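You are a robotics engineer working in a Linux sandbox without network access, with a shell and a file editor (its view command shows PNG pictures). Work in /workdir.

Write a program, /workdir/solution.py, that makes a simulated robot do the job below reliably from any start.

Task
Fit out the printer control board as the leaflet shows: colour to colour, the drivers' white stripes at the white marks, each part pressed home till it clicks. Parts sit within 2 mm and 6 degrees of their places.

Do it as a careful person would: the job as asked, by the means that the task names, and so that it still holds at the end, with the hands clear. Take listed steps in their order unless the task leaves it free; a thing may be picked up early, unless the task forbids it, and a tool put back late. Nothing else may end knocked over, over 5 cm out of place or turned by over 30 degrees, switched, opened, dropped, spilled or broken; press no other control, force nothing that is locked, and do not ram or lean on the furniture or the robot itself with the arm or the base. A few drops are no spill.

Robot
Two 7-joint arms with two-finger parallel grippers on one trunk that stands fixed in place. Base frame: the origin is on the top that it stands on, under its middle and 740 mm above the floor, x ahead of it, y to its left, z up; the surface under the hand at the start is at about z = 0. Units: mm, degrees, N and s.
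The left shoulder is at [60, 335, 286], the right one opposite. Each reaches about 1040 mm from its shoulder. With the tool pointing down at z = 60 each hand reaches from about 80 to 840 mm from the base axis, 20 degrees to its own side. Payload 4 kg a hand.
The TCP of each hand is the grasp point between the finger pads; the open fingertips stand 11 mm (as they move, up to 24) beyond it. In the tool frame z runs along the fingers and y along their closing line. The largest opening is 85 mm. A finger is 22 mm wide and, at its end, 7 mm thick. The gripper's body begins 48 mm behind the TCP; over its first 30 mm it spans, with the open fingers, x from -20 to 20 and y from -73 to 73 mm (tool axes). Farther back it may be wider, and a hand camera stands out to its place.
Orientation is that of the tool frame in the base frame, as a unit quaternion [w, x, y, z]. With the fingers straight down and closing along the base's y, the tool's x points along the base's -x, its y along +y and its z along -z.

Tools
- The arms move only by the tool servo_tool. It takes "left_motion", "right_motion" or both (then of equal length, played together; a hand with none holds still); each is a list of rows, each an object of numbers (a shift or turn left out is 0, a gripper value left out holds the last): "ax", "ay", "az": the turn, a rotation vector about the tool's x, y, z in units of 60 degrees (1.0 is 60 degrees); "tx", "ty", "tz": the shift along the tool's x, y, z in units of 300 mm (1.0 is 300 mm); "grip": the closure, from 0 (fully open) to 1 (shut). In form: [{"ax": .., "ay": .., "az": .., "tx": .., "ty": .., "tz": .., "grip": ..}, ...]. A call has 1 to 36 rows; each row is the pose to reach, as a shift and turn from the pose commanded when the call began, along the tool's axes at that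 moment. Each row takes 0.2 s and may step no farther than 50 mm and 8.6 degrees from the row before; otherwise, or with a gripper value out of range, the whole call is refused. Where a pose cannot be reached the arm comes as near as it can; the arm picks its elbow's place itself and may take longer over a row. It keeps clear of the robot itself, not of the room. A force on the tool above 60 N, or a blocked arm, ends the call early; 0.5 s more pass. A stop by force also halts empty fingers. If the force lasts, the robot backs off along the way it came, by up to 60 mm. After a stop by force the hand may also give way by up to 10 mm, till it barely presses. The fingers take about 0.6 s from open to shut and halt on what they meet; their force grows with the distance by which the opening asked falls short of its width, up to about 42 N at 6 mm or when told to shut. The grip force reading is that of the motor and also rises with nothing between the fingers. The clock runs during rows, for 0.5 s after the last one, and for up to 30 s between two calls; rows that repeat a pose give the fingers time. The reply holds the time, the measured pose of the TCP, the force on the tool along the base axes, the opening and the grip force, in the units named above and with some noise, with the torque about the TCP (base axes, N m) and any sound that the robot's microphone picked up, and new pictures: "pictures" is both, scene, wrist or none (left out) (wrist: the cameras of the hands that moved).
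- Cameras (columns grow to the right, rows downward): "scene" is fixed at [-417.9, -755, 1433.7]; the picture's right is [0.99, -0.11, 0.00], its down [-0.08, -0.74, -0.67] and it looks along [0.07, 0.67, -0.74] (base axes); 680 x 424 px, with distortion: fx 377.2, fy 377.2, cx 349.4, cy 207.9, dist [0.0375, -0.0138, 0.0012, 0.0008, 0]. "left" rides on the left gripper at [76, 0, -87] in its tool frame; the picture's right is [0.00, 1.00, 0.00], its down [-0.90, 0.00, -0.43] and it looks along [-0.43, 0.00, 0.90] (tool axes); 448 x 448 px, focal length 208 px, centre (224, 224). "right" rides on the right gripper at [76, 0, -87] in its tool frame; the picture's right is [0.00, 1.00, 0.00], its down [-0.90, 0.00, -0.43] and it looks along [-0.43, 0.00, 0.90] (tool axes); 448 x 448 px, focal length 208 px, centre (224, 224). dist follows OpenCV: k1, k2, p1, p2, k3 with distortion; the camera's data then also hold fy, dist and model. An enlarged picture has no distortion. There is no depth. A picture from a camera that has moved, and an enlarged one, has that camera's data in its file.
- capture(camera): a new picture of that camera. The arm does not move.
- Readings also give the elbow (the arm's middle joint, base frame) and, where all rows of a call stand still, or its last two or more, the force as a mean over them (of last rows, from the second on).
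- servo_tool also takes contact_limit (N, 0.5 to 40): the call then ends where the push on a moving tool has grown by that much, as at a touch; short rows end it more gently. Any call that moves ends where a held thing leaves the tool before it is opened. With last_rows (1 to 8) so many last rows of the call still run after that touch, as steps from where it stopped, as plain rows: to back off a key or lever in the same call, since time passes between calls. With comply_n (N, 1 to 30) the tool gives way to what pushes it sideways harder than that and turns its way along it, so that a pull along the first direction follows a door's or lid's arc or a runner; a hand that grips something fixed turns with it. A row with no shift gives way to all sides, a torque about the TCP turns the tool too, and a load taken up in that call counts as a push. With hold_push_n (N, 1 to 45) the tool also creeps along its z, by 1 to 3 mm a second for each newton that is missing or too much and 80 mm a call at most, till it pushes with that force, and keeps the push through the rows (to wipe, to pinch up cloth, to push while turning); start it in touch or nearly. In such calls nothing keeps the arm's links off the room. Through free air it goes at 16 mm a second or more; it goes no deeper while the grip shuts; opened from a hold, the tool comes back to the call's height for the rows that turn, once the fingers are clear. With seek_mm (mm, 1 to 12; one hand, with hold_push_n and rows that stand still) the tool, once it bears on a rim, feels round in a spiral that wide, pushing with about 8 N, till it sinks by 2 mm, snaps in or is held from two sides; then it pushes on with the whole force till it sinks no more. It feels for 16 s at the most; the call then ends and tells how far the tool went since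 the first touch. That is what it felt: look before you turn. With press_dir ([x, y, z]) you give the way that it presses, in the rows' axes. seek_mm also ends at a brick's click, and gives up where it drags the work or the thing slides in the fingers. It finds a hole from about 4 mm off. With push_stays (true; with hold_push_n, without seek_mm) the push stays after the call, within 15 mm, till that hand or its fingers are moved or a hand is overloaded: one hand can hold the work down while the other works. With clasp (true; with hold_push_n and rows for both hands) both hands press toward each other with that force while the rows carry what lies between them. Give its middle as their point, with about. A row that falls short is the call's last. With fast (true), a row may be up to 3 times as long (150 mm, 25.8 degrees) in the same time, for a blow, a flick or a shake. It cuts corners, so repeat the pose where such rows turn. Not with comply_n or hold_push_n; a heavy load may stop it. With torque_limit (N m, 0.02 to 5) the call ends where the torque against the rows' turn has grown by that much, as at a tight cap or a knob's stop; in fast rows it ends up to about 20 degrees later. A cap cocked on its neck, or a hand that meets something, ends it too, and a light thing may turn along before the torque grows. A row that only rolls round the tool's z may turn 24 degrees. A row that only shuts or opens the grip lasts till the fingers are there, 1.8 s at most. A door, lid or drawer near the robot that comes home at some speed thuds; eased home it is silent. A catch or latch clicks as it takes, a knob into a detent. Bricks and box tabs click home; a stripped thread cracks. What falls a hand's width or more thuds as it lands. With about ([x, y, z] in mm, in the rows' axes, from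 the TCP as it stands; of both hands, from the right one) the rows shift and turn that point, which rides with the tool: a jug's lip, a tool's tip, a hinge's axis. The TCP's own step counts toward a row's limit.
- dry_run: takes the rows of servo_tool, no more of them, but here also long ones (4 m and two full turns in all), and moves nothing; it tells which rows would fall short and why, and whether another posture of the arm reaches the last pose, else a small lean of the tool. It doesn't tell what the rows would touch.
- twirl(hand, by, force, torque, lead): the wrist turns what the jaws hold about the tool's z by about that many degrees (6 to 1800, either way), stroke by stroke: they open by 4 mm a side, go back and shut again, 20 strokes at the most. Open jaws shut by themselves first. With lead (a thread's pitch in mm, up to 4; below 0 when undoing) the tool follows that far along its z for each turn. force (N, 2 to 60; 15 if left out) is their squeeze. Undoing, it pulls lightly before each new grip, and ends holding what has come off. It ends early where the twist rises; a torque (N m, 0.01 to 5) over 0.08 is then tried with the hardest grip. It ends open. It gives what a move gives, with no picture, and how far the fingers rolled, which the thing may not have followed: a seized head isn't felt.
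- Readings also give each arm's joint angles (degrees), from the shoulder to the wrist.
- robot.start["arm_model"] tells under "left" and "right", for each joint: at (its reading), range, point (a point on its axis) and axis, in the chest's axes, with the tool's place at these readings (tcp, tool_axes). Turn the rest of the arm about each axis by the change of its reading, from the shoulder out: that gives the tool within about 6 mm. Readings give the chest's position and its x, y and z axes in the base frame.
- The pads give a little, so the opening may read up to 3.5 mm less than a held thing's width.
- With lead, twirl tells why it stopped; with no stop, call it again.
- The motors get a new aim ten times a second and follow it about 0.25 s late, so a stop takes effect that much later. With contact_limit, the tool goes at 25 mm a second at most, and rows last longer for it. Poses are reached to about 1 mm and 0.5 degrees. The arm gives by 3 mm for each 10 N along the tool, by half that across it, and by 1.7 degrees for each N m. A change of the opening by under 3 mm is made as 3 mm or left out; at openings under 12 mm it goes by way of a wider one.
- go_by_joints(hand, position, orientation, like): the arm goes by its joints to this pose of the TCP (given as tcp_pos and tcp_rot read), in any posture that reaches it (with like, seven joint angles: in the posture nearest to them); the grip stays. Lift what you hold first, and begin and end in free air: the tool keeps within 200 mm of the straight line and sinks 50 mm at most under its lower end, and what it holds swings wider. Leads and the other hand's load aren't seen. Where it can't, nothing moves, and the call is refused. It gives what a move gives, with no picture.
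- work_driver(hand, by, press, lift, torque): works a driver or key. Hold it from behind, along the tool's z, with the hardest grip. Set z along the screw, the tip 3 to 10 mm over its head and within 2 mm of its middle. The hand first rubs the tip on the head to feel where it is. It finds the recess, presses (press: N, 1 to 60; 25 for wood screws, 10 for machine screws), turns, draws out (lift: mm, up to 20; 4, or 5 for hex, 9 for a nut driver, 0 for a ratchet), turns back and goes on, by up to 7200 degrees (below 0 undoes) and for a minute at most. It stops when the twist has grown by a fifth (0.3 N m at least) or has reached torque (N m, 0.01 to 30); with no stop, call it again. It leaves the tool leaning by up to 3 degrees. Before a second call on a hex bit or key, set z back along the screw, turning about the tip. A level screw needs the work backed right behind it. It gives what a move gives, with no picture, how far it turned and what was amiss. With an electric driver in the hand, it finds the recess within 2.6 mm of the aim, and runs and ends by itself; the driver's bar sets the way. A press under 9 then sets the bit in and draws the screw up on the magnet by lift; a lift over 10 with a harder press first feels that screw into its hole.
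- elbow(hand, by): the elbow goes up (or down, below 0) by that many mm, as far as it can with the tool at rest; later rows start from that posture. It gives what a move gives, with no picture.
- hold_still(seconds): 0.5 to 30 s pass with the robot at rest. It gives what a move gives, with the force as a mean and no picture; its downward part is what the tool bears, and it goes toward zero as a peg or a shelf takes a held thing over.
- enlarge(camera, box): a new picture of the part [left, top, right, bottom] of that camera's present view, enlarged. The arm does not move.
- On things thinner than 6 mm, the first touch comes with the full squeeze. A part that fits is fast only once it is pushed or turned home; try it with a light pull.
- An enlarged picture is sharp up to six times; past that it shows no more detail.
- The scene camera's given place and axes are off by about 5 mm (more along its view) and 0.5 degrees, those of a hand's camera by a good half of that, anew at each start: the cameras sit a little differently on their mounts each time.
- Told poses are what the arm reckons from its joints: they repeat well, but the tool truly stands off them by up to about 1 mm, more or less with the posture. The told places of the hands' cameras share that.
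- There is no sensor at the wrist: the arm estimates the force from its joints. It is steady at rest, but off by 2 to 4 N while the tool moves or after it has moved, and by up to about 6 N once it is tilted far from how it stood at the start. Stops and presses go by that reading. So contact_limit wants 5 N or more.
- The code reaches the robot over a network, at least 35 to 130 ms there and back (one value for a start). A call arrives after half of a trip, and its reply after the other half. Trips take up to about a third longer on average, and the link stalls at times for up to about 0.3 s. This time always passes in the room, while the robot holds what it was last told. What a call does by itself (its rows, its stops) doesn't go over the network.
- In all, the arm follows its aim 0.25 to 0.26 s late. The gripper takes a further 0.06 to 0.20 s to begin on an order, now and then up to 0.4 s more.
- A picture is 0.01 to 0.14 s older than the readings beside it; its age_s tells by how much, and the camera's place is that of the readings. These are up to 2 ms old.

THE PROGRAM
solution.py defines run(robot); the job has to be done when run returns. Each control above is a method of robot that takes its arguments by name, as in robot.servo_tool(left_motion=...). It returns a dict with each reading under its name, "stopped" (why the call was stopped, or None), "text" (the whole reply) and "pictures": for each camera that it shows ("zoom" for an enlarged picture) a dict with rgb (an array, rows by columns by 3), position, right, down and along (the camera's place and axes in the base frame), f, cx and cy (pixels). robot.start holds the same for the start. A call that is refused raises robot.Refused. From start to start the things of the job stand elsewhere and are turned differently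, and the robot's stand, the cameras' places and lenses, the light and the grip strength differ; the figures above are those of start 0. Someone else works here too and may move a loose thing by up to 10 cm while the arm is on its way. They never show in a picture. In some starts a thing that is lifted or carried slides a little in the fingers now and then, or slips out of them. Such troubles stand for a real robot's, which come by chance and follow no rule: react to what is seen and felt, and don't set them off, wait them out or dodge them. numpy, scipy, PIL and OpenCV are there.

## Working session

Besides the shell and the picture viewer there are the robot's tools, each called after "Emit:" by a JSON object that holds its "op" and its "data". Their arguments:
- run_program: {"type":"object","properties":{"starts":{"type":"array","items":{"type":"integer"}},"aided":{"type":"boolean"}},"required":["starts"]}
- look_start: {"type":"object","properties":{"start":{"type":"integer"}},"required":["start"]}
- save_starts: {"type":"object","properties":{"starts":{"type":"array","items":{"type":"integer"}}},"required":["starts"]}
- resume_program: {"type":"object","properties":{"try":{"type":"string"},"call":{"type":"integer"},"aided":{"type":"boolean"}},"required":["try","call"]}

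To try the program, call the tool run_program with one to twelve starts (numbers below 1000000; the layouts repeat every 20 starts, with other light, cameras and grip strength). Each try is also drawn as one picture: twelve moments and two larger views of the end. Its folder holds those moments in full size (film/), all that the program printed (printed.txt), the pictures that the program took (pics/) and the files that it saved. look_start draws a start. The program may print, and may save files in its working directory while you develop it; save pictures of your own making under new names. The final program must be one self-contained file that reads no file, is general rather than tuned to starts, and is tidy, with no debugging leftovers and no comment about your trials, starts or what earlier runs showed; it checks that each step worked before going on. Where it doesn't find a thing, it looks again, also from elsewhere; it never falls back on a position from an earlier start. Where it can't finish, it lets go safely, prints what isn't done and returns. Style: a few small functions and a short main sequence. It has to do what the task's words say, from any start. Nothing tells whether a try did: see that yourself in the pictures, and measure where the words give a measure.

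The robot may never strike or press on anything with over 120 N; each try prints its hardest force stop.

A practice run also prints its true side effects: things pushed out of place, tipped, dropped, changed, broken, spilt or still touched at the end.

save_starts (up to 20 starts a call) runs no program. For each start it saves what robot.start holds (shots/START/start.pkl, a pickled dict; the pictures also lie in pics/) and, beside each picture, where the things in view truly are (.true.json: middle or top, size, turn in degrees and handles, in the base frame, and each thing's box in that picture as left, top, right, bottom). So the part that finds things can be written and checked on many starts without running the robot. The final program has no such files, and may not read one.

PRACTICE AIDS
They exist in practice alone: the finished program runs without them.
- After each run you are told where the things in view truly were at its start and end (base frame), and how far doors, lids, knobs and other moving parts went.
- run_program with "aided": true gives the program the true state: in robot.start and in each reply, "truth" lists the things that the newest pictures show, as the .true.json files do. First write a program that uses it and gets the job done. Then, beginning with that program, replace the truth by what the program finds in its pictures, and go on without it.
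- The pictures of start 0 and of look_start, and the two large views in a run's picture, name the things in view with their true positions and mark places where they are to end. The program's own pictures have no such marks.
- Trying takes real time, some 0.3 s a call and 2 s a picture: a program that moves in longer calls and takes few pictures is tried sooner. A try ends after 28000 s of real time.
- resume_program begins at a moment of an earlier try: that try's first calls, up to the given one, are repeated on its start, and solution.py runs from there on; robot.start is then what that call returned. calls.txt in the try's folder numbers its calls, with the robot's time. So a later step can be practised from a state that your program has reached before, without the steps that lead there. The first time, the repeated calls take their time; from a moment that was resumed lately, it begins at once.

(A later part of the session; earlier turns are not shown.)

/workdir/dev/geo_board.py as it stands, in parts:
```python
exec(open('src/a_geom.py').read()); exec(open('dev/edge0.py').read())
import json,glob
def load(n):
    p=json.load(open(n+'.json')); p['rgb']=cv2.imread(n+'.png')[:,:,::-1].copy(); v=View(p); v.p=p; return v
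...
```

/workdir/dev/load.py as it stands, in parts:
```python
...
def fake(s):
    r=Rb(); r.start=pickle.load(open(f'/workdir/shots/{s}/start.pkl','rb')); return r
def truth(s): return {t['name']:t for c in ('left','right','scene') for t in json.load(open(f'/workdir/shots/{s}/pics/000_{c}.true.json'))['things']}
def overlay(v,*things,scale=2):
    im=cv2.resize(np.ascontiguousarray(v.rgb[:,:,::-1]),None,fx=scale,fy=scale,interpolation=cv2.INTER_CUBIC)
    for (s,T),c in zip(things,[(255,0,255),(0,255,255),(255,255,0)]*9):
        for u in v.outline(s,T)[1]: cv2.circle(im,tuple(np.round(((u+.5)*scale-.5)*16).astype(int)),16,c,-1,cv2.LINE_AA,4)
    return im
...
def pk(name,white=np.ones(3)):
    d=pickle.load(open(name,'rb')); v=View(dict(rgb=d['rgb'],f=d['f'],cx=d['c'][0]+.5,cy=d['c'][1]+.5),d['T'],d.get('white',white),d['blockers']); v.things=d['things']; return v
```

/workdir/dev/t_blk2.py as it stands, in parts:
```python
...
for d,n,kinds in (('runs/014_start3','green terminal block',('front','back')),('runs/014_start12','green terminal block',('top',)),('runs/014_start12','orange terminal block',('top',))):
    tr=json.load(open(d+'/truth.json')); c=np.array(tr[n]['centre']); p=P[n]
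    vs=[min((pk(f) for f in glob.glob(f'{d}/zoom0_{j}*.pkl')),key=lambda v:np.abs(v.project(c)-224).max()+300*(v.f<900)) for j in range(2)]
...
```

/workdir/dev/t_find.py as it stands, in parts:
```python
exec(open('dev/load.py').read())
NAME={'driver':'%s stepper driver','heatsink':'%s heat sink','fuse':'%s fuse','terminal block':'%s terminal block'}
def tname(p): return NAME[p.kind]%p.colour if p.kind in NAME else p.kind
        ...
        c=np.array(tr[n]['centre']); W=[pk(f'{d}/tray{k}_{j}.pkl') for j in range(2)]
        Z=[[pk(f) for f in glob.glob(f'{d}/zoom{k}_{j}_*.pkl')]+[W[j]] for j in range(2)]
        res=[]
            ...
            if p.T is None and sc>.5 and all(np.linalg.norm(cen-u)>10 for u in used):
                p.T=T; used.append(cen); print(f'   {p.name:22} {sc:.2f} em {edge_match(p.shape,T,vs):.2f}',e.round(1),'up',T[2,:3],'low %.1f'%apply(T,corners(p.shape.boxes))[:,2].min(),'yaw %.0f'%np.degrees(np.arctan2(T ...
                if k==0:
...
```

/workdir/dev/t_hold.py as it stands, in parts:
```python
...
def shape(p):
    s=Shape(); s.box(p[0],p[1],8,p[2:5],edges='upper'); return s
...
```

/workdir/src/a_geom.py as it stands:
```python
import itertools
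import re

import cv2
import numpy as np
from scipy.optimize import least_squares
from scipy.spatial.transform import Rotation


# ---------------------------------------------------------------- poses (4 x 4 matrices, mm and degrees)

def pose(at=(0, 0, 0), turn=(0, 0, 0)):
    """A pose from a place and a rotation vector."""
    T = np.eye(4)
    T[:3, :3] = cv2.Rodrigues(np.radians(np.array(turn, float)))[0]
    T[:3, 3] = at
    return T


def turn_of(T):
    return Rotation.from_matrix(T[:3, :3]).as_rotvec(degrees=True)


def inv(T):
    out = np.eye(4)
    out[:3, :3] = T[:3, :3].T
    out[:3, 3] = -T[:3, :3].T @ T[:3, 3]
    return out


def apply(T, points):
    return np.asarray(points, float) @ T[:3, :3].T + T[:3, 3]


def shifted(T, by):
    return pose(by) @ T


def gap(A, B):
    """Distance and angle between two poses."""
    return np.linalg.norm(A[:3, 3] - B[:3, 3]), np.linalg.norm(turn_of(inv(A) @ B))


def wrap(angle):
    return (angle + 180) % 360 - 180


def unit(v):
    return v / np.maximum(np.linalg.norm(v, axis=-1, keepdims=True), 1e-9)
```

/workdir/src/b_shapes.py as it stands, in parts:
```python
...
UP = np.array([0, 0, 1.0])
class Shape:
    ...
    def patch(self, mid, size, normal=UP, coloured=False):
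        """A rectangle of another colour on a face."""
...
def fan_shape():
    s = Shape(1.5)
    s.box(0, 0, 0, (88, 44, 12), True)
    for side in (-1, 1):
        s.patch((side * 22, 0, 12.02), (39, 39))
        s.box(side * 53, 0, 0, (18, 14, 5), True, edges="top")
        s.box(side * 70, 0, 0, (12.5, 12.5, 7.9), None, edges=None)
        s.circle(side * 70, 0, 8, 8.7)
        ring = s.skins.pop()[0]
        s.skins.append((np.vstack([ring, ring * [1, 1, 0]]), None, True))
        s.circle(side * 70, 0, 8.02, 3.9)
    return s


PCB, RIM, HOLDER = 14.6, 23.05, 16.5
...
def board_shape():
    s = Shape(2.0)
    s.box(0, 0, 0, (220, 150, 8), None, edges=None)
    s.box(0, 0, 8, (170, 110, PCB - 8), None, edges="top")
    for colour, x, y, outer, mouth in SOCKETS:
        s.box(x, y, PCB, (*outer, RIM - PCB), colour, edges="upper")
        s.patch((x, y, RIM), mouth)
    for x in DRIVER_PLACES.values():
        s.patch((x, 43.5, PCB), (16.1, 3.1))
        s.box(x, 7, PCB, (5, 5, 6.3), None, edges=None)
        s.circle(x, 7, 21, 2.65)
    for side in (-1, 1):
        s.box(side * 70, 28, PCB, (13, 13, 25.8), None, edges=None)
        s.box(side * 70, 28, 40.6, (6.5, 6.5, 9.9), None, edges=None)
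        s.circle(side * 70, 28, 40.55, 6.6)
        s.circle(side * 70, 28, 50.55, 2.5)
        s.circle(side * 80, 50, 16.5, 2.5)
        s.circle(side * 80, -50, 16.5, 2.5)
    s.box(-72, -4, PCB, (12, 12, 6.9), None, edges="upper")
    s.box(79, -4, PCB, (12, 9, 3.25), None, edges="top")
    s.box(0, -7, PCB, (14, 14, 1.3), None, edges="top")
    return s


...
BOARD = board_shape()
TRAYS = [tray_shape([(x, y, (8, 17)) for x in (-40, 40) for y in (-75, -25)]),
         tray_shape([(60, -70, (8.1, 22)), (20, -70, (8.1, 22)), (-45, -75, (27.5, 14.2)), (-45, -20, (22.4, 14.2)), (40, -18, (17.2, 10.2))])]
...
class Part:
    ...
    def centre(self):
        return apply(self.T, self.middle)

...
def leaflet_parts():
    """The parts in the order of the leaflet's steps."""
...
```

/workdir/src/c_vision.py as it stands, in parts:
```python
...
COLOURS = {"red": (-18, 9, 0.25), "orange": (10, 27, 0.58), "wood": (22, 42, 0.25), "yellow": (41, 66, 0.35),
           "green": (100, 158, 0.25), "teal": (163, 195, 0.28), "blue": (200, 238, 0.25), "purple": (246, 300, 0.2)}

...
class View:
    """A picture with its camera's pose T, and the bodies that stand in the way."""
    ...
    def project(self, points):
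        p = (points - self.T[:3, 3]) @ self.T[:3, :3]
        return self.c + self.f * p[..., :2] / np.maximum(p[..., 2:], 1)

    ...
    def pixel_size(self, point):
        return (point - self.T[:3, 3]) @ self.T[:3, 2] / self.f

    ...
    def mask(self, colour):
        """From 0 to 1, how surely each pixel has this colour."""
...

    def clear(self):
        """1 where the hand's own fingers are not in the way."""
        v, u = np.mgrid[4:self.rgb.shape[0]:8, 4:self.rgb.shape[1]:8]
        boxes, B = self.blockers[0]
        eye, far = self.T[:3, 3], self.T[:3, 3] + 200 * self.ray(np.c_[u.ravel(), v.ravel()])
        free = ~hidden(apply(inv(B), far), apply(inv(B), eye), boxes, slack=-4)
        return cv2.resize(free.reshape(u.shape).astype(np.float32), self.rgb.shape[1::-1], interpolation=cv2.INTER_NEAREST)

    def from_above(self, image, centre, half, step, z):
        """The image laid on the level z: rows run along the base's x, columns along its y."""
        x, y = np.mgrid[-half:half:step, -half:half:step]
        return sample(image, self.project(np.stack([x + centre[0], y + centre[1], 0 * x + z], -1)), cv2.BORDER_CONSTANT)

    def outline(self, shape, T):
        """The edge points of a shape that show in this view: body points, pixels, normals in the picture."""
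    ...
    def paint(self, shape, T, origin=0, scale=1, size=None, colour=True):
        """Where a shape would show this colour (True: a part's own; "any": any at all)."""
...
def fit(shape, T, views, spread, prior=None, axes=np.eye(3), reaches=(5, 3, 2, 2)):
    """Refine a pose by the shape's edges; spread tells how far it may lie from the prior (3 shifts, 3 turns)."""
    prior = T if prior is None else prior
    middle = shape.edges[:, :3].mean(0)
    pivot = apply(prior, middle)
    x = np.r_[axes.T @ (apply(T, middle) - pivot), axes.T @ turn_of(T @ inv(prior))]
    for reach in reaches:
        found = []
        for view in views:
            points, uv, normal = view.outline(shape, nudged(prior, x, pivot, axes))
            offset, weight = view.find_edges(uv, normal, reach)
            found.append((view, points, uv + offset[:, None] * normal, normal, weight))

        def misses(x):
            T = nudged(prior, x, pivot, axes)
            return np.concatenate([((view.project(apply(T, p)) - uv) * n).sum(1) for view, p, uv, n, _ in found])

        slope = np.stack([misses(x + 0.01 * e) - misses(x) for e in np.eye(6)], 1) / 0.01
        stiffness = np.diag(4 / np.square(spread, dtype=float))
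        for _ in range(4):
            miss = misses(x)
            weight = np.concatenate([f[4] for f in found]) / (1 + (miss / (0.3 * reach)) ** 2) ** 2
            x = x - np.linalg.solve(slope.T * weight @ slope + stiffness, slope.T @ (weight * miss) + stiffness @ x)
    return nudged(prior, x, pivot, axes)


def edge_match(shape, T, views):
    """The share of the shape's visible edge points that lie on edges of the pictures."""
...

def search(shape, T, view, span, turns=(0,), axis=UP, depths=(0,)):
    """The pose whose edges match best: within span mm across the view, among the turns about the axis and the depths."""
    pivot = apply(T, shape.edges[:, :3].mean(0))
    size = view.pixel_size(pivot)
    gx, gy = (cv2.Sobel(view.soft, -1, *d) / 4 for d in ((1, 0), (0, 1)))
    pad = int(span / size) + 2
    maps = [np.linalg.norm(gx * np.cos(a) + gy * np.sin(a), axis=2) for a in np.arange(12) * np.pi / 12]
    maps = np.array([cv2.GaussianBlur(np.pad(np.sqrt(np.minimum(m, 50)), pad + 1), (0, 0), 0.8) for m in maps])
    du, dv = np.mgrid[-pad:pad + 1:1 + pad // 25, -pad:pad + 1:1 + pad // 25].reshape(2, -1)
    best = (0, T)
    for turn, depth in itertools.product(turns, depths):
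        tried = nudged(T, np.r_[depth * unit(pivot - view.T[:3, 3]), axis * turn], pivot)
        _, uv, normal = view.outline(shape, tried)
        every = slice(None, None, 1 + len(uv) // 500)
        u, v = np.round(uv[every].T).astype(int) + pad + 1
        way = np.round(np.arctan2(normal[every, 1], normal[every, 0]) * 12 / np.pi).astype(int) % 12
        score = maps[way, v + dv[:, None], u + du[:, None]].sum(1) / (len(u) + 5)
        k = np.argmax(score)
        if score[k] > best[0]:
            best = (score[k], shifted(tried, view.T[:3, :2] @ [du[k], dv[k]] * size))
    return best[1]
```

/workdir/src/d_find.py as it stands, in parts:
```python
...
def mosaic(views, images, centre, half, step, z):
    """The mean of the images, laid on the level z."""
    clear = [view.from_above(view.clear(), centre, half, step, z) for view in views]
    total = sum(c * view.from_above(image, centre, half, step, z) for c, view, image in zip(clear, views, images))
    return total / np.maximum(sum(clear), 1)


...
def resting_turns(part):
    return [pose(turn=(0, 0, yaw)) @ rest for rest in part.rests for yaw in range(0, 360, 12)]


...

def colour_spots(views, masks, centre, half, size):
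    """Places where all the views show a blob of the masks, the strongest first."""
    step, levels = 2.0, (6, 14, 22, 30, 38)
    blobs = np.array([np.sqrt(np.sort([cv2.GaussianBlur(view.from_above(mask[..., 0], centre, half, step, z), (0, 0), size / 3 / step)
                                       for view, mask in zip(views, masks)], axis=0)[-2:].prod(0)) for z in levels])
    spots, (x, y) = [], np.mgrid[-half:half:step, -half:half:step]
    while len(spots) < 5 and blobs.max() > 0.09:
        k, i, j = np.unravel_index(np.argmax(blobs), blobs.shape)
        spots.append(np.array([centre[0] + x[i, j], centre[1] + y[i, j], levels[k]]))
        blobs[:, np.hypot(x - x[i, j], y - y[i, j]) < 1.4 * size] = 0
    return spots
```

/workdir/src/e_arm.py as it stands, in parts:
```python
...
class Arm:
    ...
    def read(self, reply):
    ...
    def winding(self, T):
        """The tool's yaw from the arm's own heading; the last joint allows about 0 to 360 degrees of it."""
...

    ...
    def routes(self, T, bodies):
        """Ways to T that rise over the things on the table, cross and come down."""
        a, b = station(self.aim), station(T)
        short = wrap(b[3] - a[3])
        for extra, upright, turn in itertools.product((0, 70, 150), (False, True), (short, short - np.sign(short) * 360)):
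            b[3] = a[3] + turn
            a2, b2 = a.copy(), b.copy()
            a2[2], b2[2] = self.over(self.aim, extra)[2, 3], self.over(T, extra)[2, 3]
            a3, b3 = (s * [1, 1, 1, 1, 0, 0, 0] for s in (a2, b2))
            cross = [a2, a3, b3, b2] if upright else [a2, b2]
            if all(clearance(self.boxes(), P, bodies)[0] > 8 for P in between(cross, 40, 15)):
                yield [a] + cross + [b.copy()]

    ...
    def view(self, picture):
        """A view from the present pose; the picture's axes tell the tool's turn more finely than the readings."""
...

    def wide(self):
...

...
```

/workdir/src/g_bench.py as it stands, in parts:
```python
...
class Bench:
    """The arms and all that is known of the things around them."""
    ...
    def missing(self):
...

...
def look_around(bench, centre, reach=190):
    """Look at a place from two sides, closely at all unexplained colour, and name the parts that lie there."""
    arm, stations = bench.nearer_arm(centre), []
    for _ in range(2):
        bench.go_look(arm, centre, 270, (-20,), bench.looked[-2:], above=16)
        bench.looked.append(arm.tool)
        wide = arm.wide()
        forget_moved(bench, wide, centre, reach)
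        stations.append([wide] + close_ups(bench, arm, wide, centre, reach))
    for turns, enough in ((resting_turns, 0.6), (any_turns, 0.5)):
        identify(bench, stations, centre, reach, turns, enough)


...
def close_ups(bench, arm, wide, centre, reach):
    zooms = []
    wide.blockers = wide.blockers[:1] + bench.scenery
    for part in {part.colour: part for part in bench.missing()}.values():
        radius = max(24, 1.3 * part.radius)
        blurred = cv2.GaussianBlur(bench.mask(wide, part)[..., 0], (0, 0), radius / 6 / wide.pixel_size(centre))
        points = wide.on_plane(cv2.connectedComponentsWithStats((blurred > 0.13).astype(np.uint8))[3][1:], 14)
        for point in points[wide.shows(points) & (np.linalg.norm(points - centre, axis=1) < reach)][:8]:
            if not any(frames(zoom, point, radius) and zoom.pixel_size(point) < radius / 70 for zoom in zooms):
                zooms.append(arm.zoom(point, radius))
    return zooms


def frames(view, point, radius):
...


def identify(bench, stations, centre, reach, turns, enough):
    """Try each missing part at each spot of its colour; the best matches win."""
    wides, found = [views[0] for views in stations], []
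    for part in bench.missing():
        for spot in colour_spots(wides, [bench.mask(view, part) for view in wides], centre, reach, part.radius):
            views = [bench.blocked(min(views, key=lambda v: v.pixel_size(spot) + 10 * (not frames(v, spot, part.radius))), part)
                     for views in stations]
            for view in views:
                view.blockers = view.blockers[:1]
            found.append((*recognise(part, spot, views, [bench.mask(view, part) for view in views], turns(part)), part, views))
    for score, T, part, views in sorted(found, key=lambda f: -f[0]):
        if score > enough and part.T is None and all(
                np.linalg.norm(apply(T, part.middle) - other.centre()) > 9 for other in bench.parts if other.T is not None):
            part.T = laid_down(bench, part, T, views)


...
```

```bash
cd /workdir; cat runs/015_start20/log.txt; grep -v sight runs/015_start21/log.txt | grep -v found
```

```text
  swing right [-33. 250. 450. 180.] True [-41.  38. -84.  91.  38.  85. 135.]
  sight left 0.79 [294.96 -73.45   0.   -88.79]
  sight left 0.76 [288.   -66.67   0.   -88.81]
  sight left 0.78 [286.17 -76.73   0.   -88.81]
  sight left 0.77 [284.01 -71.34   0.   -88.79]
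  sight left 0.78 [295.21 -72.88   0.   -88.82]
PLAY FAILED left [314.   -70.1  230.    -0.57  -0.     0.23  -0.  ] [313.9  -67.4  195.3   -1.15  -0.23  -0.12  -0.  ] [  95.9   78.3  118.8   93.1  -75.5  117.4 -175.3]  0.96, -0.281, -0.002] | right_wrist_force: [-1.0, 0.0, -1.7] | right_wrist_torque: [0.07, -0.15, 0.06] | right_grip_width: 85.3 | right_grip_force: 0.0 | right_joint angles: [-32.5, -8.1, 1.5, 87.6, 0.1, 100.7, 1.3] | right_elbow: [7.0, -303.1, 702.0] | left joints allow a turn about the tool's z of: [360.0, 0.0] | chest position: [-0.2, 0.1, 285.7] | chest axes: [[1.0, 0.0, 0.0], [0.0, 1.0, 0.0], [0.0, 0.0, 1.0]]
  swing left [-58. 480. 260. 149.] True [  97.   89.  113.  100.  -85.  113. -176.]
sag left -0.15 [ 0.02 -3.96 -5.21]
  swing left [ 10. 250. 450. 180.] True [56. 37. -2. 98.  2. 45. 30.]
  swing right [ 47. 344. 260.  43.] True [-32.  -8.   2.  88.   0. 101.   1.]
  sight right 0.76 [286.73 -73.47   0.   -88.41]
  sight right 0.79 [290.47 -72.02   0.   -88.43]
  sight right 0.75 [289.2  -74.42   0.   -88.41]
  sight right 0.76 [287.97 -71.11   0.   -88.49]
  sight right 0.75 [286.66 -73.78   0.   -88.47]
sag right -0.55 [-1.41  1.62 -1.59]
  swing right [-33. 250. 450. 180.] True [ 42.  27.  -4. 119.   2.  34.  45.]
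  swing left [-31. 330. 260. 227.] True [-11.  -8.   0.  87.   0. 100.   1.]
      try red driver [236. 197.  14.] 0.74
      try green driver [266. -31.   6.] 0.48
      try blue driver [280. 199.   6.] 0.77
      try yellow driver [282. 119.  14.] 0.78
      try red heatsink [324. 233.  14.] 0.68
      try green heatsink [340. 107.  14.] 0.66
      try green heatsink [266. -31.   6.] 0.47
      try blue heatsink [400. 155.  14.] 0.69
      try yellow heatsink [282. 119.  14.] 0.50
      try yellow heatsink [388. 121.  14.] 0.69
      try blue fuse [402. 155.  14.] 0.46
      try green terminal block [266. -31.   6.] 0.48
      try green terminal block [270.   1.  14.] 0.49
identify resting_turns [308. 159.  12.] [10, 10] 21s
    found red driver [233.  197.9  13. ] up [-0. -0.  1.] yaw -88
    found blue driver [282.9 199.2  13. ] up [0. 0. 1.] yaw -88
    found yellow driver [284.9 119.3  13. ] up [0. 0. 1.] yaw -89
    found red heatsink [326.2 234.4  14. ] up [ 0. -0.  1.] yaw -61
    found green heatsink [340.2 107.6  14. ] up [0. 0. 1.] yaw -50
    found blue heatsink [403.1 154.2  14. ] up [0. 0. 1.] yaw -83
    found yellow heatsink [387.9 121.8  14. ] up [ 0. -0.  1.] yaw 1
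      try green driver [266. -31.   6.] 0.49
      try green terminal block [266. -31.   6.] 0.46
      try green terminal block [270.   1.  14.] 0.47
identify any_turns [308. 159.  12.] [10, 10] 54s
  swing left [ 10. 250. 450. 180.] True [ -52.  -36.  -70.  136.  -40.   44. -174.]
  swing right [  2. 330. 260. 123.] True [-30.  -8.   3.  88.   1. 100.   1.]
      try red fuse [ 272. -303.   14.] 0.72
      try blue fuse [ 238. -333.   14.] 0.77
      try green terminal block [ 268. -227.   14.] 0.67
      try orange terminal block [ 302. -211.   14.] 0.72
      try purple radio module [ 312. -369.   14.] 0.60
identify resting_turns [ 308. -295.   12.] [9, 7] 13s
    found red fuse [ 274.  -303.7   10.5] up [-1.  0.  0.] yaw -134
    found blue fuse [ 235.2 -335.2   10.5] up [-1. -0. -0.] yaw -107
    found green terminal block [ 269.2 -228.8   14.5] up [0. 1. 0.] yaw -46
    found orange terminal block [ 301.9 -210.9   14.5] up [-0.  1. -0.] yaw 80
    found purple radio module [ 304.5 -362.7   14.9] up [-0. -0.  1.] yaw -108
      try teal fan bridge [ 368. -289.    6.] 0.51
identify any_turns [ 308. -295.   12.] [9, 7] 34s
    found teal fan bridge [ 367.1 -297.4   14. ] up [-0.  0. -1.] yaw -90
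elbow left [-122.  -89.  286.  -52.  -37.  -70.   58.  -85.   39. -176.] [297. 325. 704.  97.  89. 119. 136.  14. 117. 142.]
elbow right [   5. -508.  606.  -41.   -8.  -84.   88.  -46.   26. -176.] [245. -57. 704.  96.  40.  76. 124.  38. 101. 135.]
  swing right [-75. 250. 450. 180.] True [ -15.   11.   25.   93.   -4.   78. -139.]
sag left -0.25 [ 1.41  1.82 -4.55]
  swing left [ -1. 250. 450. 180.] True [61. 47. -0. 76.  0. 57. 24.]
  swing right [ 35. 330. 260. 235.] True [-72.  -8.   4.  87.   0. 100.   0.]
sag right -0.55 [ 0.81 -2.24  1.99]
  swing right [-75. 250. 450. 180.] True [  6.  26. -31. 128.  25.  32.  38.]
  swing left [-47. 400. 260. 194.] True [  1.  -8.   1.  88.   0. 100.   1.]
      try red driver [232.  93.  14.] 0.63
      try green driver [228.  15.  14.] 0.65
      try green driver [ 266. -109.   22.] 0.53
      try blue driver [280.  95.  14.] 0.67
      try yellow driver [280.  15.  22.] 0.72
      try red heatsink [376. 127.  14.] 0.66
      try red heatsink [368. 113.  30.] 0.45
      try green heatsink [320.  61.  14.] 0.65
      try blue heatsink [394.  55.  14.] 0.76
      try yellow heatsink [280.  15.  22.] 0.50
      try yellow heatsink [352.  75.  14.] 0.68
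      try blue fuse [394.  55.  14.] 0.49
identify resting_turns [308.  55.  12.] [9, 11] 25s
identify any_turns [308.  55.  12.] [9, 11] 25s
  swing left [ -1. 250. 450. 180.] True [ 48.  21. -27. 113.  34.  59.  55.]
  swing right [ -6. 330. 260. 253.] True [-75.  -8.   1.  87.   0. 100.   1.]
      try red fuse [ 202. -393.   14.] 0.67
      try red fuse [ 220. -385.   30.] 0.56
      try blue fuse [ 238. -455.   22.] 0.68
      try green terminal block [ 198. -319.   14.] 0.70
      try green terminal block [ 220. -323.   38.] 0.56
      try orange terminal block [ 254. -315.   14.] 0.74
      try orange terminal block [ 238. -303.    6.] 0.46
      try orange terminal block [ 274. -319.   30.] 0.50
      try purple radio module [ 296. -435.   14.] 0.71
identify resting_turns [ 308. -395.   12.] [7, 8] 7s
      try teal fan bridge [ 368. -395.    6.] 0.50
identify any_turns [ 308. -395.   12.] [7, 8] 4s
elbow left [   3.   48.  554.    1.   -8.  -29.   33.  -23.   51. -107.] [322. 337. 703.  83.  50.  38. 113.  34. 100. 135.]
elbow right [  37. -388.  644.  -75.   -8.  -61.   87.   -4.   23. -139.] [ 277. -279.  706.   21.   32.   25.  134.   36.  100.  110.]
```

```bash
cd /workdir && cat >> dev/load.py <<'E'
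def mkview(d):
    return View(dict(rgb=d['rgb'],f=d['f'],cx=d['c'][0]+.5,cy=d['c'][1]+.5),d['T'],d['white'],d['blockers'])
def load_state(f,s=None):
    d=pickle.load(open(f,'rb')); s=int(f.split('_start')[1].split('/')[0])%20
    b=Bench(fake(s)); b.board=d['board']; b.trays=[(TRAYS[i],T) for i,T in d['trays']]; b.scenery=d['scenery']
    for p in b.parts: p.T=d['parts'][p.name]
    b.P={p.name:p for p in b.parts}; b.d=d
    if 'stations' in d: b.stations=[[mkview(v) for v in s] for s in d['stations']]
    return b
E
cat > dev/t1.py <<'E'
exec(open('dev/load.py').read())
b=load_state('runs/015_start20/001_look.pkl'); ims=[]
for s in b.stations:
    w=s[0]; m=b.mask(w,b.P['green driver']); ims+=[w.rgb[:,:,::-1],np.dstack([m[...,0],m[...,0],m[...,1]*.4+m[...,0]*.6])*255]
    hsv=w.hsv; k=w.paint(BOARD,b.board,colour='green')>0
    pc=np.zeros(k.shape,np.uint8); cv2.fillConvexPoly(pc,np.round(w.project(apply(b.board,[(-80,-50,PCB),(80,-50,PCB),(80,50,PCB),(-80,50,PCB)]))).astype(np.int32),1)
    g=(m[...,0]>.5)&(pc>0); print(np.percentile(hsv[g][:,1]*hsv[g][:,2],[10,50,90]),np.percentile(hsv[g],[10,50,90],axis=0))
    g=(m[...,0]>.5)&(pc==0); print(np.percentile(hsv[g][:,1]*hsv[g][:,2],[10,50,90]),np.percentile(hsv[g],[10,50,90],axis=0))
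print(colour_spots([s[0] for s in b.stations],[b.mask(s[0],b.P['green driver']) for s in b.stations],b.d['centre'],190,13))
b=load_state('runs/015_start20/002_look.pkl'); p=b.P['teal fan bridge']; T=pose((368,-295,8),(0,0,-90))
for s in b.stations:
    v=min(s,key=lambda v:v.pixel_size(T[:3,3])+10*(not frames(v,T[:3,3],82))); ims+=[overlay(v,(p.shape,T),scale=1),np.dstack([b.mask(v,p)[...,0],v.paint(p.shape,T),v.paint(p.shape,T)*0])*255]
cv2.imwrite('dev/m.png',np.vstack([np.hstack(ims[:4]),np.hstack(ims[4:])]).astype(np.uint8))
E
python3 dev/t1.py
```

```text
[12.36 13.52 15.52] [[153.09   0.27  42.01]
 [155.79   0.3   46.37]
 [157.3    0.32  50.78]]
[12.65 37.04 82.88] [[106.16   0.28  45.81]
 [129.34   0.4   87.31]
 [155.62   0.56 159.29]]
[12.19 13.24 18.08] [[142.46   0.29  38.  ]
 [155.41   0.31  42.95]
 [157.51   0.43  48.08]]
[12.31 34.09 46.6 ] [[108.82   0.26  42.4 ]
 [129.39   0.3   79.09]
 [157.1    0.55 151.48]]
[array([340.31, 107.37,  14.  ]), array([266.31, -30.63,   6.  ]), array([286.31, -30.63,  38.  ]), array([270.31,   1.37,  14.  ]), array([300.31,   9.37,  22.  ])]
```

View /workdir/dev/m.png

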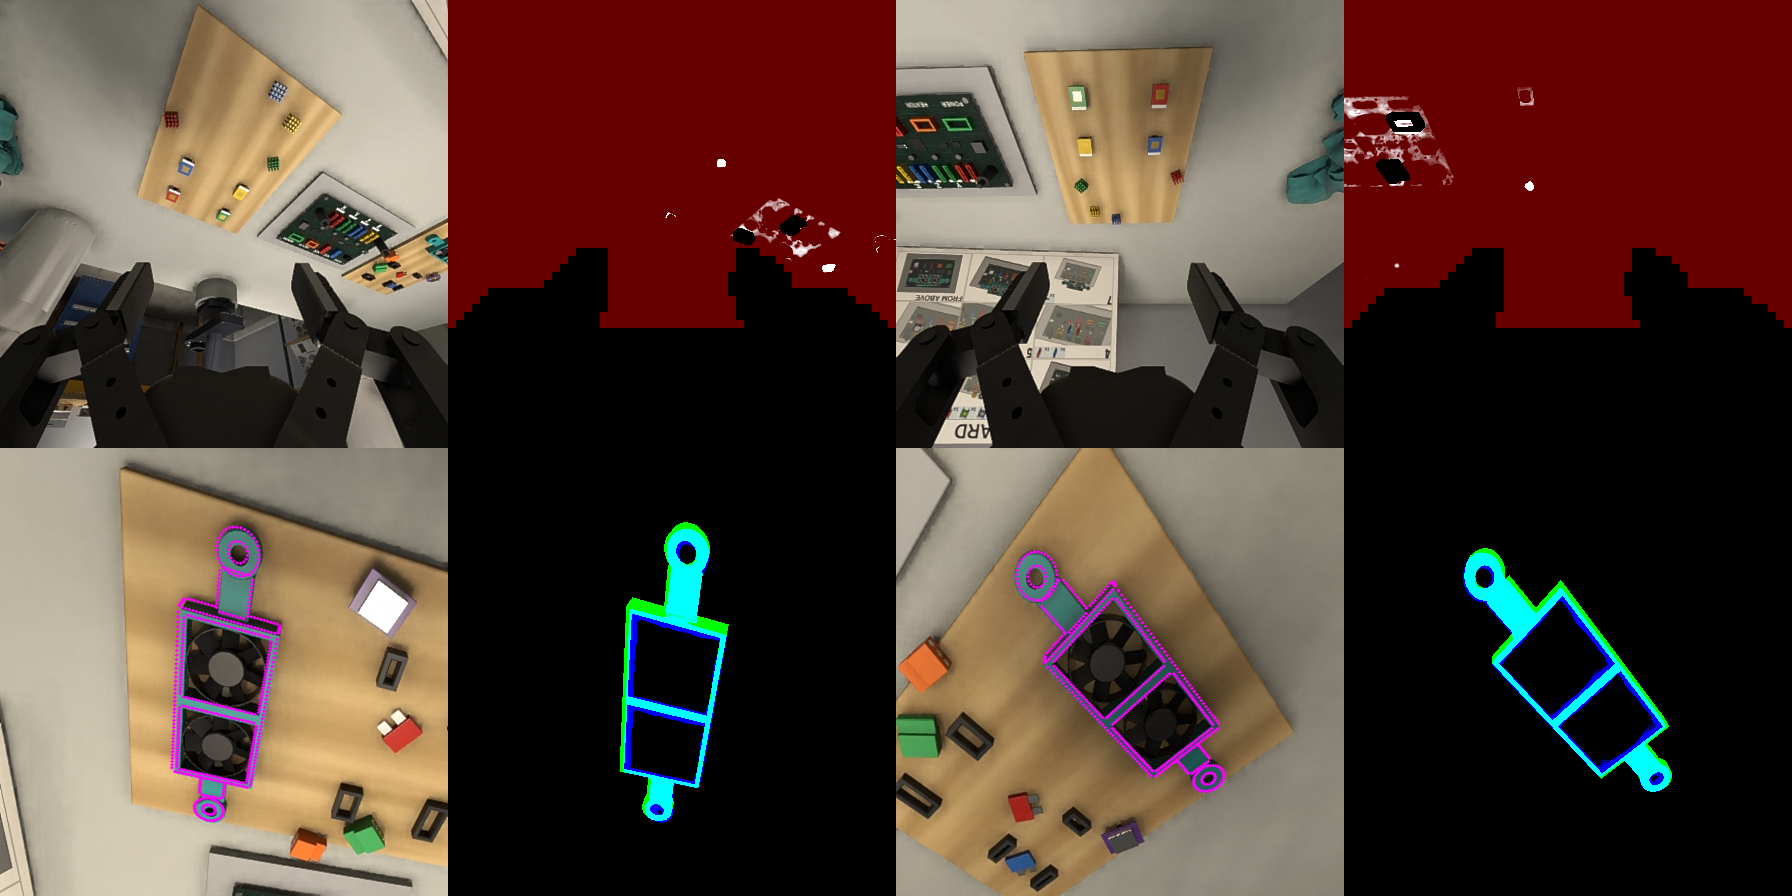

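```bash
cd /workdir && cat > dev/ed.py <<'E'
def sub(p,*pairs):
    p='/workdir/src/'+p if '/' not in p else p
    s=open(p).read()
    for a,b in pairs:
        assert a in s,(p,a)
        s=s.replace(a,b)
    open(p,'w').write(s)
def cut(p,a,b,new):
    p='/workdir/src/'+p if '/' not in p else p
    s=open(p).read(); i=s.index(a); j=s.index(b,i) if b else len(s); open(p,'w').write(s[:i]+new+s[j:])
E
python3 - <<'E'
exec(open('/workdir/dev/ed.py').read())
sub('c_vision.py',('"green": (100, 158, 0.25)','"green": (78, 150, 0.2)'),('"teal": (163, 195, 0.28)','"teal": (161, 195, 0.28)'),('    def clear(self):','    @functools.cached_property\n    def clear(self):'))
sub('a_geom.py',('import itertools','import functools\nimport itertools'))
sub('d_find.py',('view.clear()','view.clear'),('for yaw in range(0, 360, 12)]','for yaw in np.arange(0, 360, min(12, 250 / part.radius))]'))
sub('g_bench.py',('view.clear()','view.clear'))
cut('d_find.py','def colour_spots',None,'''def colour_spots(stations, centre, half, size):
    """Places where each station (a list of views with their masks) sees a blob, the strongest first."""
    step, levels = 2.0, (6, 14, 22, 30, 38)

    def seen(station, z):
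        layer = np.max([view.from_above(mask, centre, half, step, z) for view, mask in station], axis=0)
        return cv2.GaussianBlur(layer, (0, 0), size / 3 / step)

    blobs = np.array([np.sqrt(np.prod([seen(station, z) for station in stations], axis=0)) for z in levels])
    spots, (x, y) = [], np.mgrid[-half:half:step, -half:half:step]
    while len(spots) < 6 and blobs.max() > 0.12:
        k, i, j = np.unravel_index(np.argmax(blobs), blobs.shape)
        spots.append(np.array([centre[0] + x[i, j], centre[1] + y[i, j], levels[k]]))
        blobs[:, np.hypot(x - x[i, j], y - y[i, j]) < 1.4 * size] = 0
    return spots
''')
cut('g_bench.py','    wides, found = [views[0]','    for score, T, part, views in sorted','''    found = []
    for part in bench.missing():
        masks = {view: bench.mask(view, part) for views in stations for view in views}
        for spot in colour_spots([[(v, masks[v][..., 0].copy()) for v in views] for views in stations], centre, reach, part.radius):
            views = [min(views, key=lambda v: v.pixel_size(spot) + 10 * (not frames(v, spot, part.radius))) for views in stations]
            found.append((*recognise(part, spot, views, [masks[view] for view in views], turns(part)), part, views))
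''')
sub('g_bench.py',('''    for turns, enough in ((resting''','''        wide.blockers = wide.blockers[:1]
    for turns, enough in ((resting'''))
sub('b_shapes.py',('        s.patch((side * 22, 0, 12.02), (39, 39))\n','        s.patch((side * 22, 0, 12.02), (39, 39))\n        s.patch((side * 22, 0, -0.02), (39, 39), -UP)\n'))
sub('e_arm.py',('''        for extra, upright, turn in itertools.product((0, 70, 150), (False, True), (short, short - np.sign(short) * 360)):''',
'''        wound = self.mirror * self.joints[6] - wrap(self.winding(self.aim) + short - self.winding(T))
        turns = sorted((short, short - np.sign(short) * 360), key=lambda turn: max(abs(wound + turn), 172))
        for extra, upright, turn in itertools.product((0, 70, 150), (False, True), turns):'''))
E
cat > dev/t_look.py <<'E'
exec(open('dev/load.py').read())
_rec=recognise
def recognise(part,point,*a):
    r=_rec(part,point,*a)
    if r[0]>.45: print('      try',part.name,point.round(),'%.2f'%r[0])
    return r
for f in sys.argv[1:]:
    b=load_state(f); miss=b.missing(); t=time.time()
    for s in b.stations: s[0].blockers=s[0].blockers[:1]
    for turns, enough in ((resting_turns, 0.6), (any_turns, 0.5)): identify(b,b.stations,b.d['centre'],190,turns,enough); print(time.time()-t)
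    for p in miss:
        if p.T is not None: print('    found',p.name,p.centre().round(1),'up',p.T[2,:3],'yaw %.0f'%np.degrees(np.arctan2(p.T[1,0],p.T[0,0])))
E
python3 dev/t_look.py runs/015_start20/*look.pkl runs/015_start21/002_look.pkl
```

```text
      try red driver [236. 199.  14.] 0.74
      try green driver [236. 119.  14.] 0.71
      try green driver [256. -11.  22.] 0.58
      try green driver [260. -31.   6.] 0.50
      try blue driver [280. 199.   6.] 0.77
      try yellow driver [282. 119.  14.] 0.78
      try red heatsink [326. 235.  14.] 0.68
      try green heatsink [340. 107.  14.] 0.78
      try green heatsink [256. -11.  22.] 0.57
      try green heatsink [260. -29.   6.] 0.55
      try green heatsink [260.   5.  30.] 0.58
      try blue heatsink [402. 153.  14.] 0.69
      try yellow heatsink [282. 119.  14.] 0.50
      try yellow heatsink [386. 121.  14.] 0.65
      try blue fuse [402. 153.  14.] 0.46
      try green terminal block [256. -11.  22.] 0.49
      try green terminal block [262.  11.  38.] 0.53
37.496968507766724
      try green terminal block [256. -11.  22.] 0.51
      try green terminal block [266. -31.   6.] 0.48
      try green terminal block [262.  11.  38.] 0.50
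68.64142441749573
    found red driver [233.  197.9  13. ] up [-0. -0.  1.] yaw -88
    found green driver [234.9 118.   13. ] up [-0.  0.  1.] yaw -89
    found blue driver [282.9 199.2  13. ] up [0. 0. 1.] yaw -88
    found yellow driver [284.9 119.3  13. ] up [0. 0. 1.] yaw -89
    found red heatsink [326.2 234.4  14. ] up [ 0. -0.  1.] yaw -61
    found green heatsink [340.2 107.6  14. ] up [0. 0. 1.] yaw -50
    found blue heatsink [403.1 154.2  14. ] up [-0. -0.  1.] yaw 97
    found yellow heatsink [387.9 121.8  14. ] up [ 0.  0. -1.] yaw 2
    found green terminal block [257.2  -9.4  19.9] up [-0.51 -0.42 -0.75] yaw 120
      try red fuse [ 272. -303.   14.] 0.72
      try blue fuse [ 238. -333.   14.] 0.77
      try green terminal block [ 268. -227.   14.] 0.73
      try green terminal block [ 284. -243.   38.] 0.46
      try orange terminal block [ 300. -211.   14.] 0.72
      try purple radio module [ 312. -367.   14.] 0.60
      try teal fan bridge [ 366. -295.    6.] 0.54
14.044212102890015
      try teal fan bridge [ 366. -295.    6.] 0.54
30.80480194091797
    found red fuse [ 274.  -303.7   10.5] up [-1.  0.  0.] yaw -134
    found blue fuse [ 235.2 -335.2   10.5] up [-1. -0. -0.] yaw -107
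    found green terminal block [ 269.2 -228.9   14.5] up [0. 1. 0.] yaw -46
    found orange terminal block [ 301.9 -210.9   14.5] up [-0.  1. -0.] yaw 80
    found purple radio module [ 304.5 -362.7   14.9] up [0. 0. 1.] yaw 72
    found teal fan bridge [ 367.  -293.    11.1] up [ 0. -0. -1.] yaw 90
      try red fuse [ 204. -393.   14.] 0.67
      try red fuse [ 224. -389.   38.] 0.57
      try blue fuse [ 238. -455.   22.] 0.68
      try blue fuse [ 220. -463.    6.] 0.46
      try green terminal block [ 200. -319.   14.] 0.71
      try green terminal block [ 222. -321.   38.] 0.58
      try orange terminal block [ 254. -315.   14.] 0.74
      try orange terminal block [ 238. -303.    6.] 0.46
      try orange terminal block [ 274. -317.   30.] 0.47
      try purple radio module [ 292. -437.    6.] 0.71
      try teal fan bridge [ 368. -397.    6.] 0.54
9.162489891052246
      try teal fan bridge [ 368. -397.    6.] 0.54
13.172032833099365
    found red fuse [ 199.6 -393.1   10.5] up [-1. -0.  0.] yaw -27
    found blue fuse [ 237.8 -454.9   17.5] up [0. 0. 1.] yaw 88
    found green terminal block [ 201.1 -318.5   14.5] up [0. 1. 0.] yaw -36
    found orange terminal block [ 253.8 -313.9   14.5] up [0. 1. 0.] yaw -107
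    found purple radio module [ 289.9 -435.    17.8] up [-0. -0.  1.] yaw 90
    found teal fan bridge [ 367.5 -394.9   14. ] up [ 0. -0. -1.] yaw 90
```

```bash
cd /workdir && python3 - <<'E'
exec(open('/workdir/dev/ed.py').read())
sub('b_shapes.py',('s.patch((x, y, RIM), mouth)','s.patch((x, y, RIM), mouth, coloured=colour)'))
sub('c_vision.py',('''    def from_above(self''','''    @functools.cached_property
    def ridges(self):
        """The pixels that lie on edges, and their weights."""
        gx, gy = (cv2.Sobel(self.soft, -1, *d) / 4 for d in ((1, 0), (0, 1)))
        v, u = np.nonzero(cv2.Canny((4 * gx).astype(np.int16), (4 * gy).astype(np.int16), 12, 24, L2gradient=True))
        return np.c_[u, v], np.clip((np.hypot(gx[v, u], gy[v, u]).max(1) - 3) / 8, 0, 1)

    def from_above(self'''),
('''def search(shape''','''def edges_explained(shape, T, views):
    """The share of the pictures' edges within the shape's outline that the shape accounts for."""
    hits = total = 0
    for view in views:
        uv, weight = view.ridges
        within = cv2.dilate(view.paint(shape, T, colour="any"), np.ones((5, 5)))[uv[:, 1], uv[:, 0]] * view.clear[uv[:, 1], uv[:, 0]]
        _, at, normal = view.outline(shape, T)
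        if len(at):
            distance, nearest = KDTree(at).query(uv[within > 0])
            off = np.abs(((uv[within > 0] - at[nearest]) * normal[nearest]).sum(1))
            hits += weight[within > 0] @ ((off < 1.8) & (distance < 2 + shape.spacing / view.pixel_size(T[:3, 3])))
        total += weight @ within
    return hits / (total + 5)


def search(shape'''))
sub('a_geom.py',('from scipy.spatial.transform','from scipy.spatial import KDTree\nfrom scipy.spatial.transform'))
E
cat > dev/t_marg.py <<'E'
exec(open('dev/load.py').read())
NAME={'driver':'%s stepper driver','heatsink':'%s heat sink','fuse':'%s fuse','terminal block':'%s terminal block'}
def tname(p): return NAME[p.kind]%p.colour if p.kind in NAME else p.kind
for d in sys.argv[2:]:
    tr=json.load(open(d+'/truth.json')); print(d)
    for p in leaflet_parts():
        if not re.search(sys.argv[1],p.name): continue
        k=int(p.kind in('driver','heatsink')); c=np.array(tr[tname(p)]['centre'])
        Z=[[pk(f) for f in glob.glob(f'{d}/zoom{k}_{j}_*.pkl')] for j in range(2)]
        vs=[min(z,key=lambda v: v.pixel_size(c)+10*(not frames(v,c,p.radius))) for z in Z]
        ms=[np.dstack([v.mask(p.colour)*v.clear,v.clear]).astype(np.float32) for v in vs]; out=[]
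        for rest in p.rests:
            sc,T=recognise(p,c,vs,ms,[pose(turn=(0,0,y))@rest for y in np.arange(0,360,min(12,250/p.radius))])
            if T is not None: e=edge_match(p.shape,T,vs); out.append((2*sc-e,e,edges_explained(p.shape,T,vs),T[2,:3].round(1)+0))
        out.sort(key=lambda o:-sum(o[:3]))
        print(f' {p.name:22}',' | '.join('%.2f %.2f %.2f %s'%o for o in out[:3]))
E
python3 dev/t_marg.py 'fan|yellow|radio|green t|red f' runs/014_start{3,7,12} runs/013_start0
```

```text
runs/014_start3
 yellow driver          0.87 0.64 0.97 [0. 0. 1.] | 0.53 0.14 0.70 [0. 1. 0.] | 0.51 0.16 0.65 [-0.1 -1.   0. ]
 yellow heatsink        0.69 0.69 0.81 [0. 0. 1.] | 0.69 0.43 0.60 [0. 1. 0.] | 0.69 0.60 0.37 [ 0.  0. -1.]
 red fuse               0.72 0.77 0.85 [-1.  0.  0.] | 0.75 0.24 0.49 [ 0.  -0.1  1. ] | 0.69 0.17 0.46 [ 0.   0.1 -1. ]
 green terminal block   0.87 0.51 0.53 [ 0.  0. -1.] | 0.74 0.31 0.37 [1. 0. 0.] | 0.70 0.31 0.34 [0. 0. 1.]
 purple radio module    0.69 0.75 0.70 [0. 0. 1.] | 0.51 0.70 0.44 [ 0.1  0.  -1. ] | 0.41 0.24 0.35 [-0.9  0.   0.4]
 teal fan bridge        
runs/014_start7
 yellow driver          0.84 0.66 0.84 [0. 0. 1.] | 0.50 0.22 0.69 [0. 1. 0.] | 0.50 0.19 0.63 [ 0. -1.  0.]
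 yellow heatsink        0.56 0.58 0.81 [0. 0. 1.] | 0.58 0.45 0.65 [ 0.   1.  -0.1] | 0.55 0.58 0.46 [ 0.  0. -1.]
 red fuse               0.70 0.71 0.79 [-1.  0.  0.] | 0.73 0.21 0.51 [0. 0. 1.] | 0.70 0.19 0.55 [ 0.  0. -1.]
 green terminal block   0.93 0.52 0.57 [0. 1. 0.] | 0.83 0.41 0.57 [ 0. -1.  0.] | 0.65 0.35 0.57 [0.  0.1 1. ]
 purple radio module    0.48 0.66 0.68 [0. 0. 1.] | 0.41 0.63 0.41 [ 0.  0. -1.] | 0.35 0.29 0.36 [-0.9  0.   0.4]
 teal fan bridge        0.51 0.71 0.57 [0. 0. 1.] | 0.52 0.73 0.44 [ 0.  0. -1.]
runs/014_start12
 yellow driver          0.84 0.65 0.97 [0. 0. 1.] | 0.49 0.22 0.71 [ 0. -1.  0.] | 0.45 0.17 0.69 [0. 1. 0.]
 yellow heatsink        0.62 0.57 0.83 [-0.1  0.   1. ] | 0.63 0.58 0.44 [ 0.  0. -1.] | 0.64 0.38 0.58 [0. 1. 0.]
 red fuse               0.82 0.67 0.74 [-1.  0.  0.] | 0.71 0.21 0.47 [0. 0. 1.] | 0.70 0.13 0.45 [0. 1. 0.]
 green terminal block   0.91 0.65 0.68 [0. 1. 0.] | 0.80 0.53 0.68 [ 0. -1.  0.] | 0.71 0.23 0.47 [-1.  0.  0.]
 purple radio module    0.66 0.65 0.68 [0. 0. 1.] | 0.56 0.71 0.44 [ 0.  0. -1.] | 0.38 0.27 0.38 [-0.9  0.   0.4]
 teal fan bridge        0.44 0.61 0.54 [0. 0. 1.] | 0.45 0.62 0.44 [ 0.  0. -1.]
runs/013_start0
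 yellow driver          0.86 0.57 0.93 [0. 0. 1.] | 0.50 0.22 0.70 [ 0. -1.  0.] | 0.47 0.17 0.72 [0. 1. 0.]
 yellow heatsink        0.71 0.56 0.77 [0. 0. 1.] | 0.72 0.44 0.57 [0. 1. 0.] | 0.72 0.53 0.40 [ 0.  0. -1.]
 red fuse               0.78 0.63 0.77 [-1.  0.  0.] | 0.60 0.25 0.61 [-0.1  1.  -0.1] | 0.67 0.18 0.42 [0.  0.1 1. ]
 green terminal block   0.93 0.49 0.55 [0. 1. 0.] | 0.82 0.38 0.55 [ 0. -1.  0.] | 0.77 0.30 0.41 [-1.  0.  0.]
 purple radio module    0.66 0.66 0.72 [0. 0. 1.] | 0.51 0.69 0.45 [ 0.1  0.  -1. ] | 0.43 0.28 0.39 [0.1 0.6 0.8]
 teal fan bridge        0.47 0.68 0.55 [0. 0. 1.] | 0.48 0.69 0.42 [ 0.  0. -1.]
```

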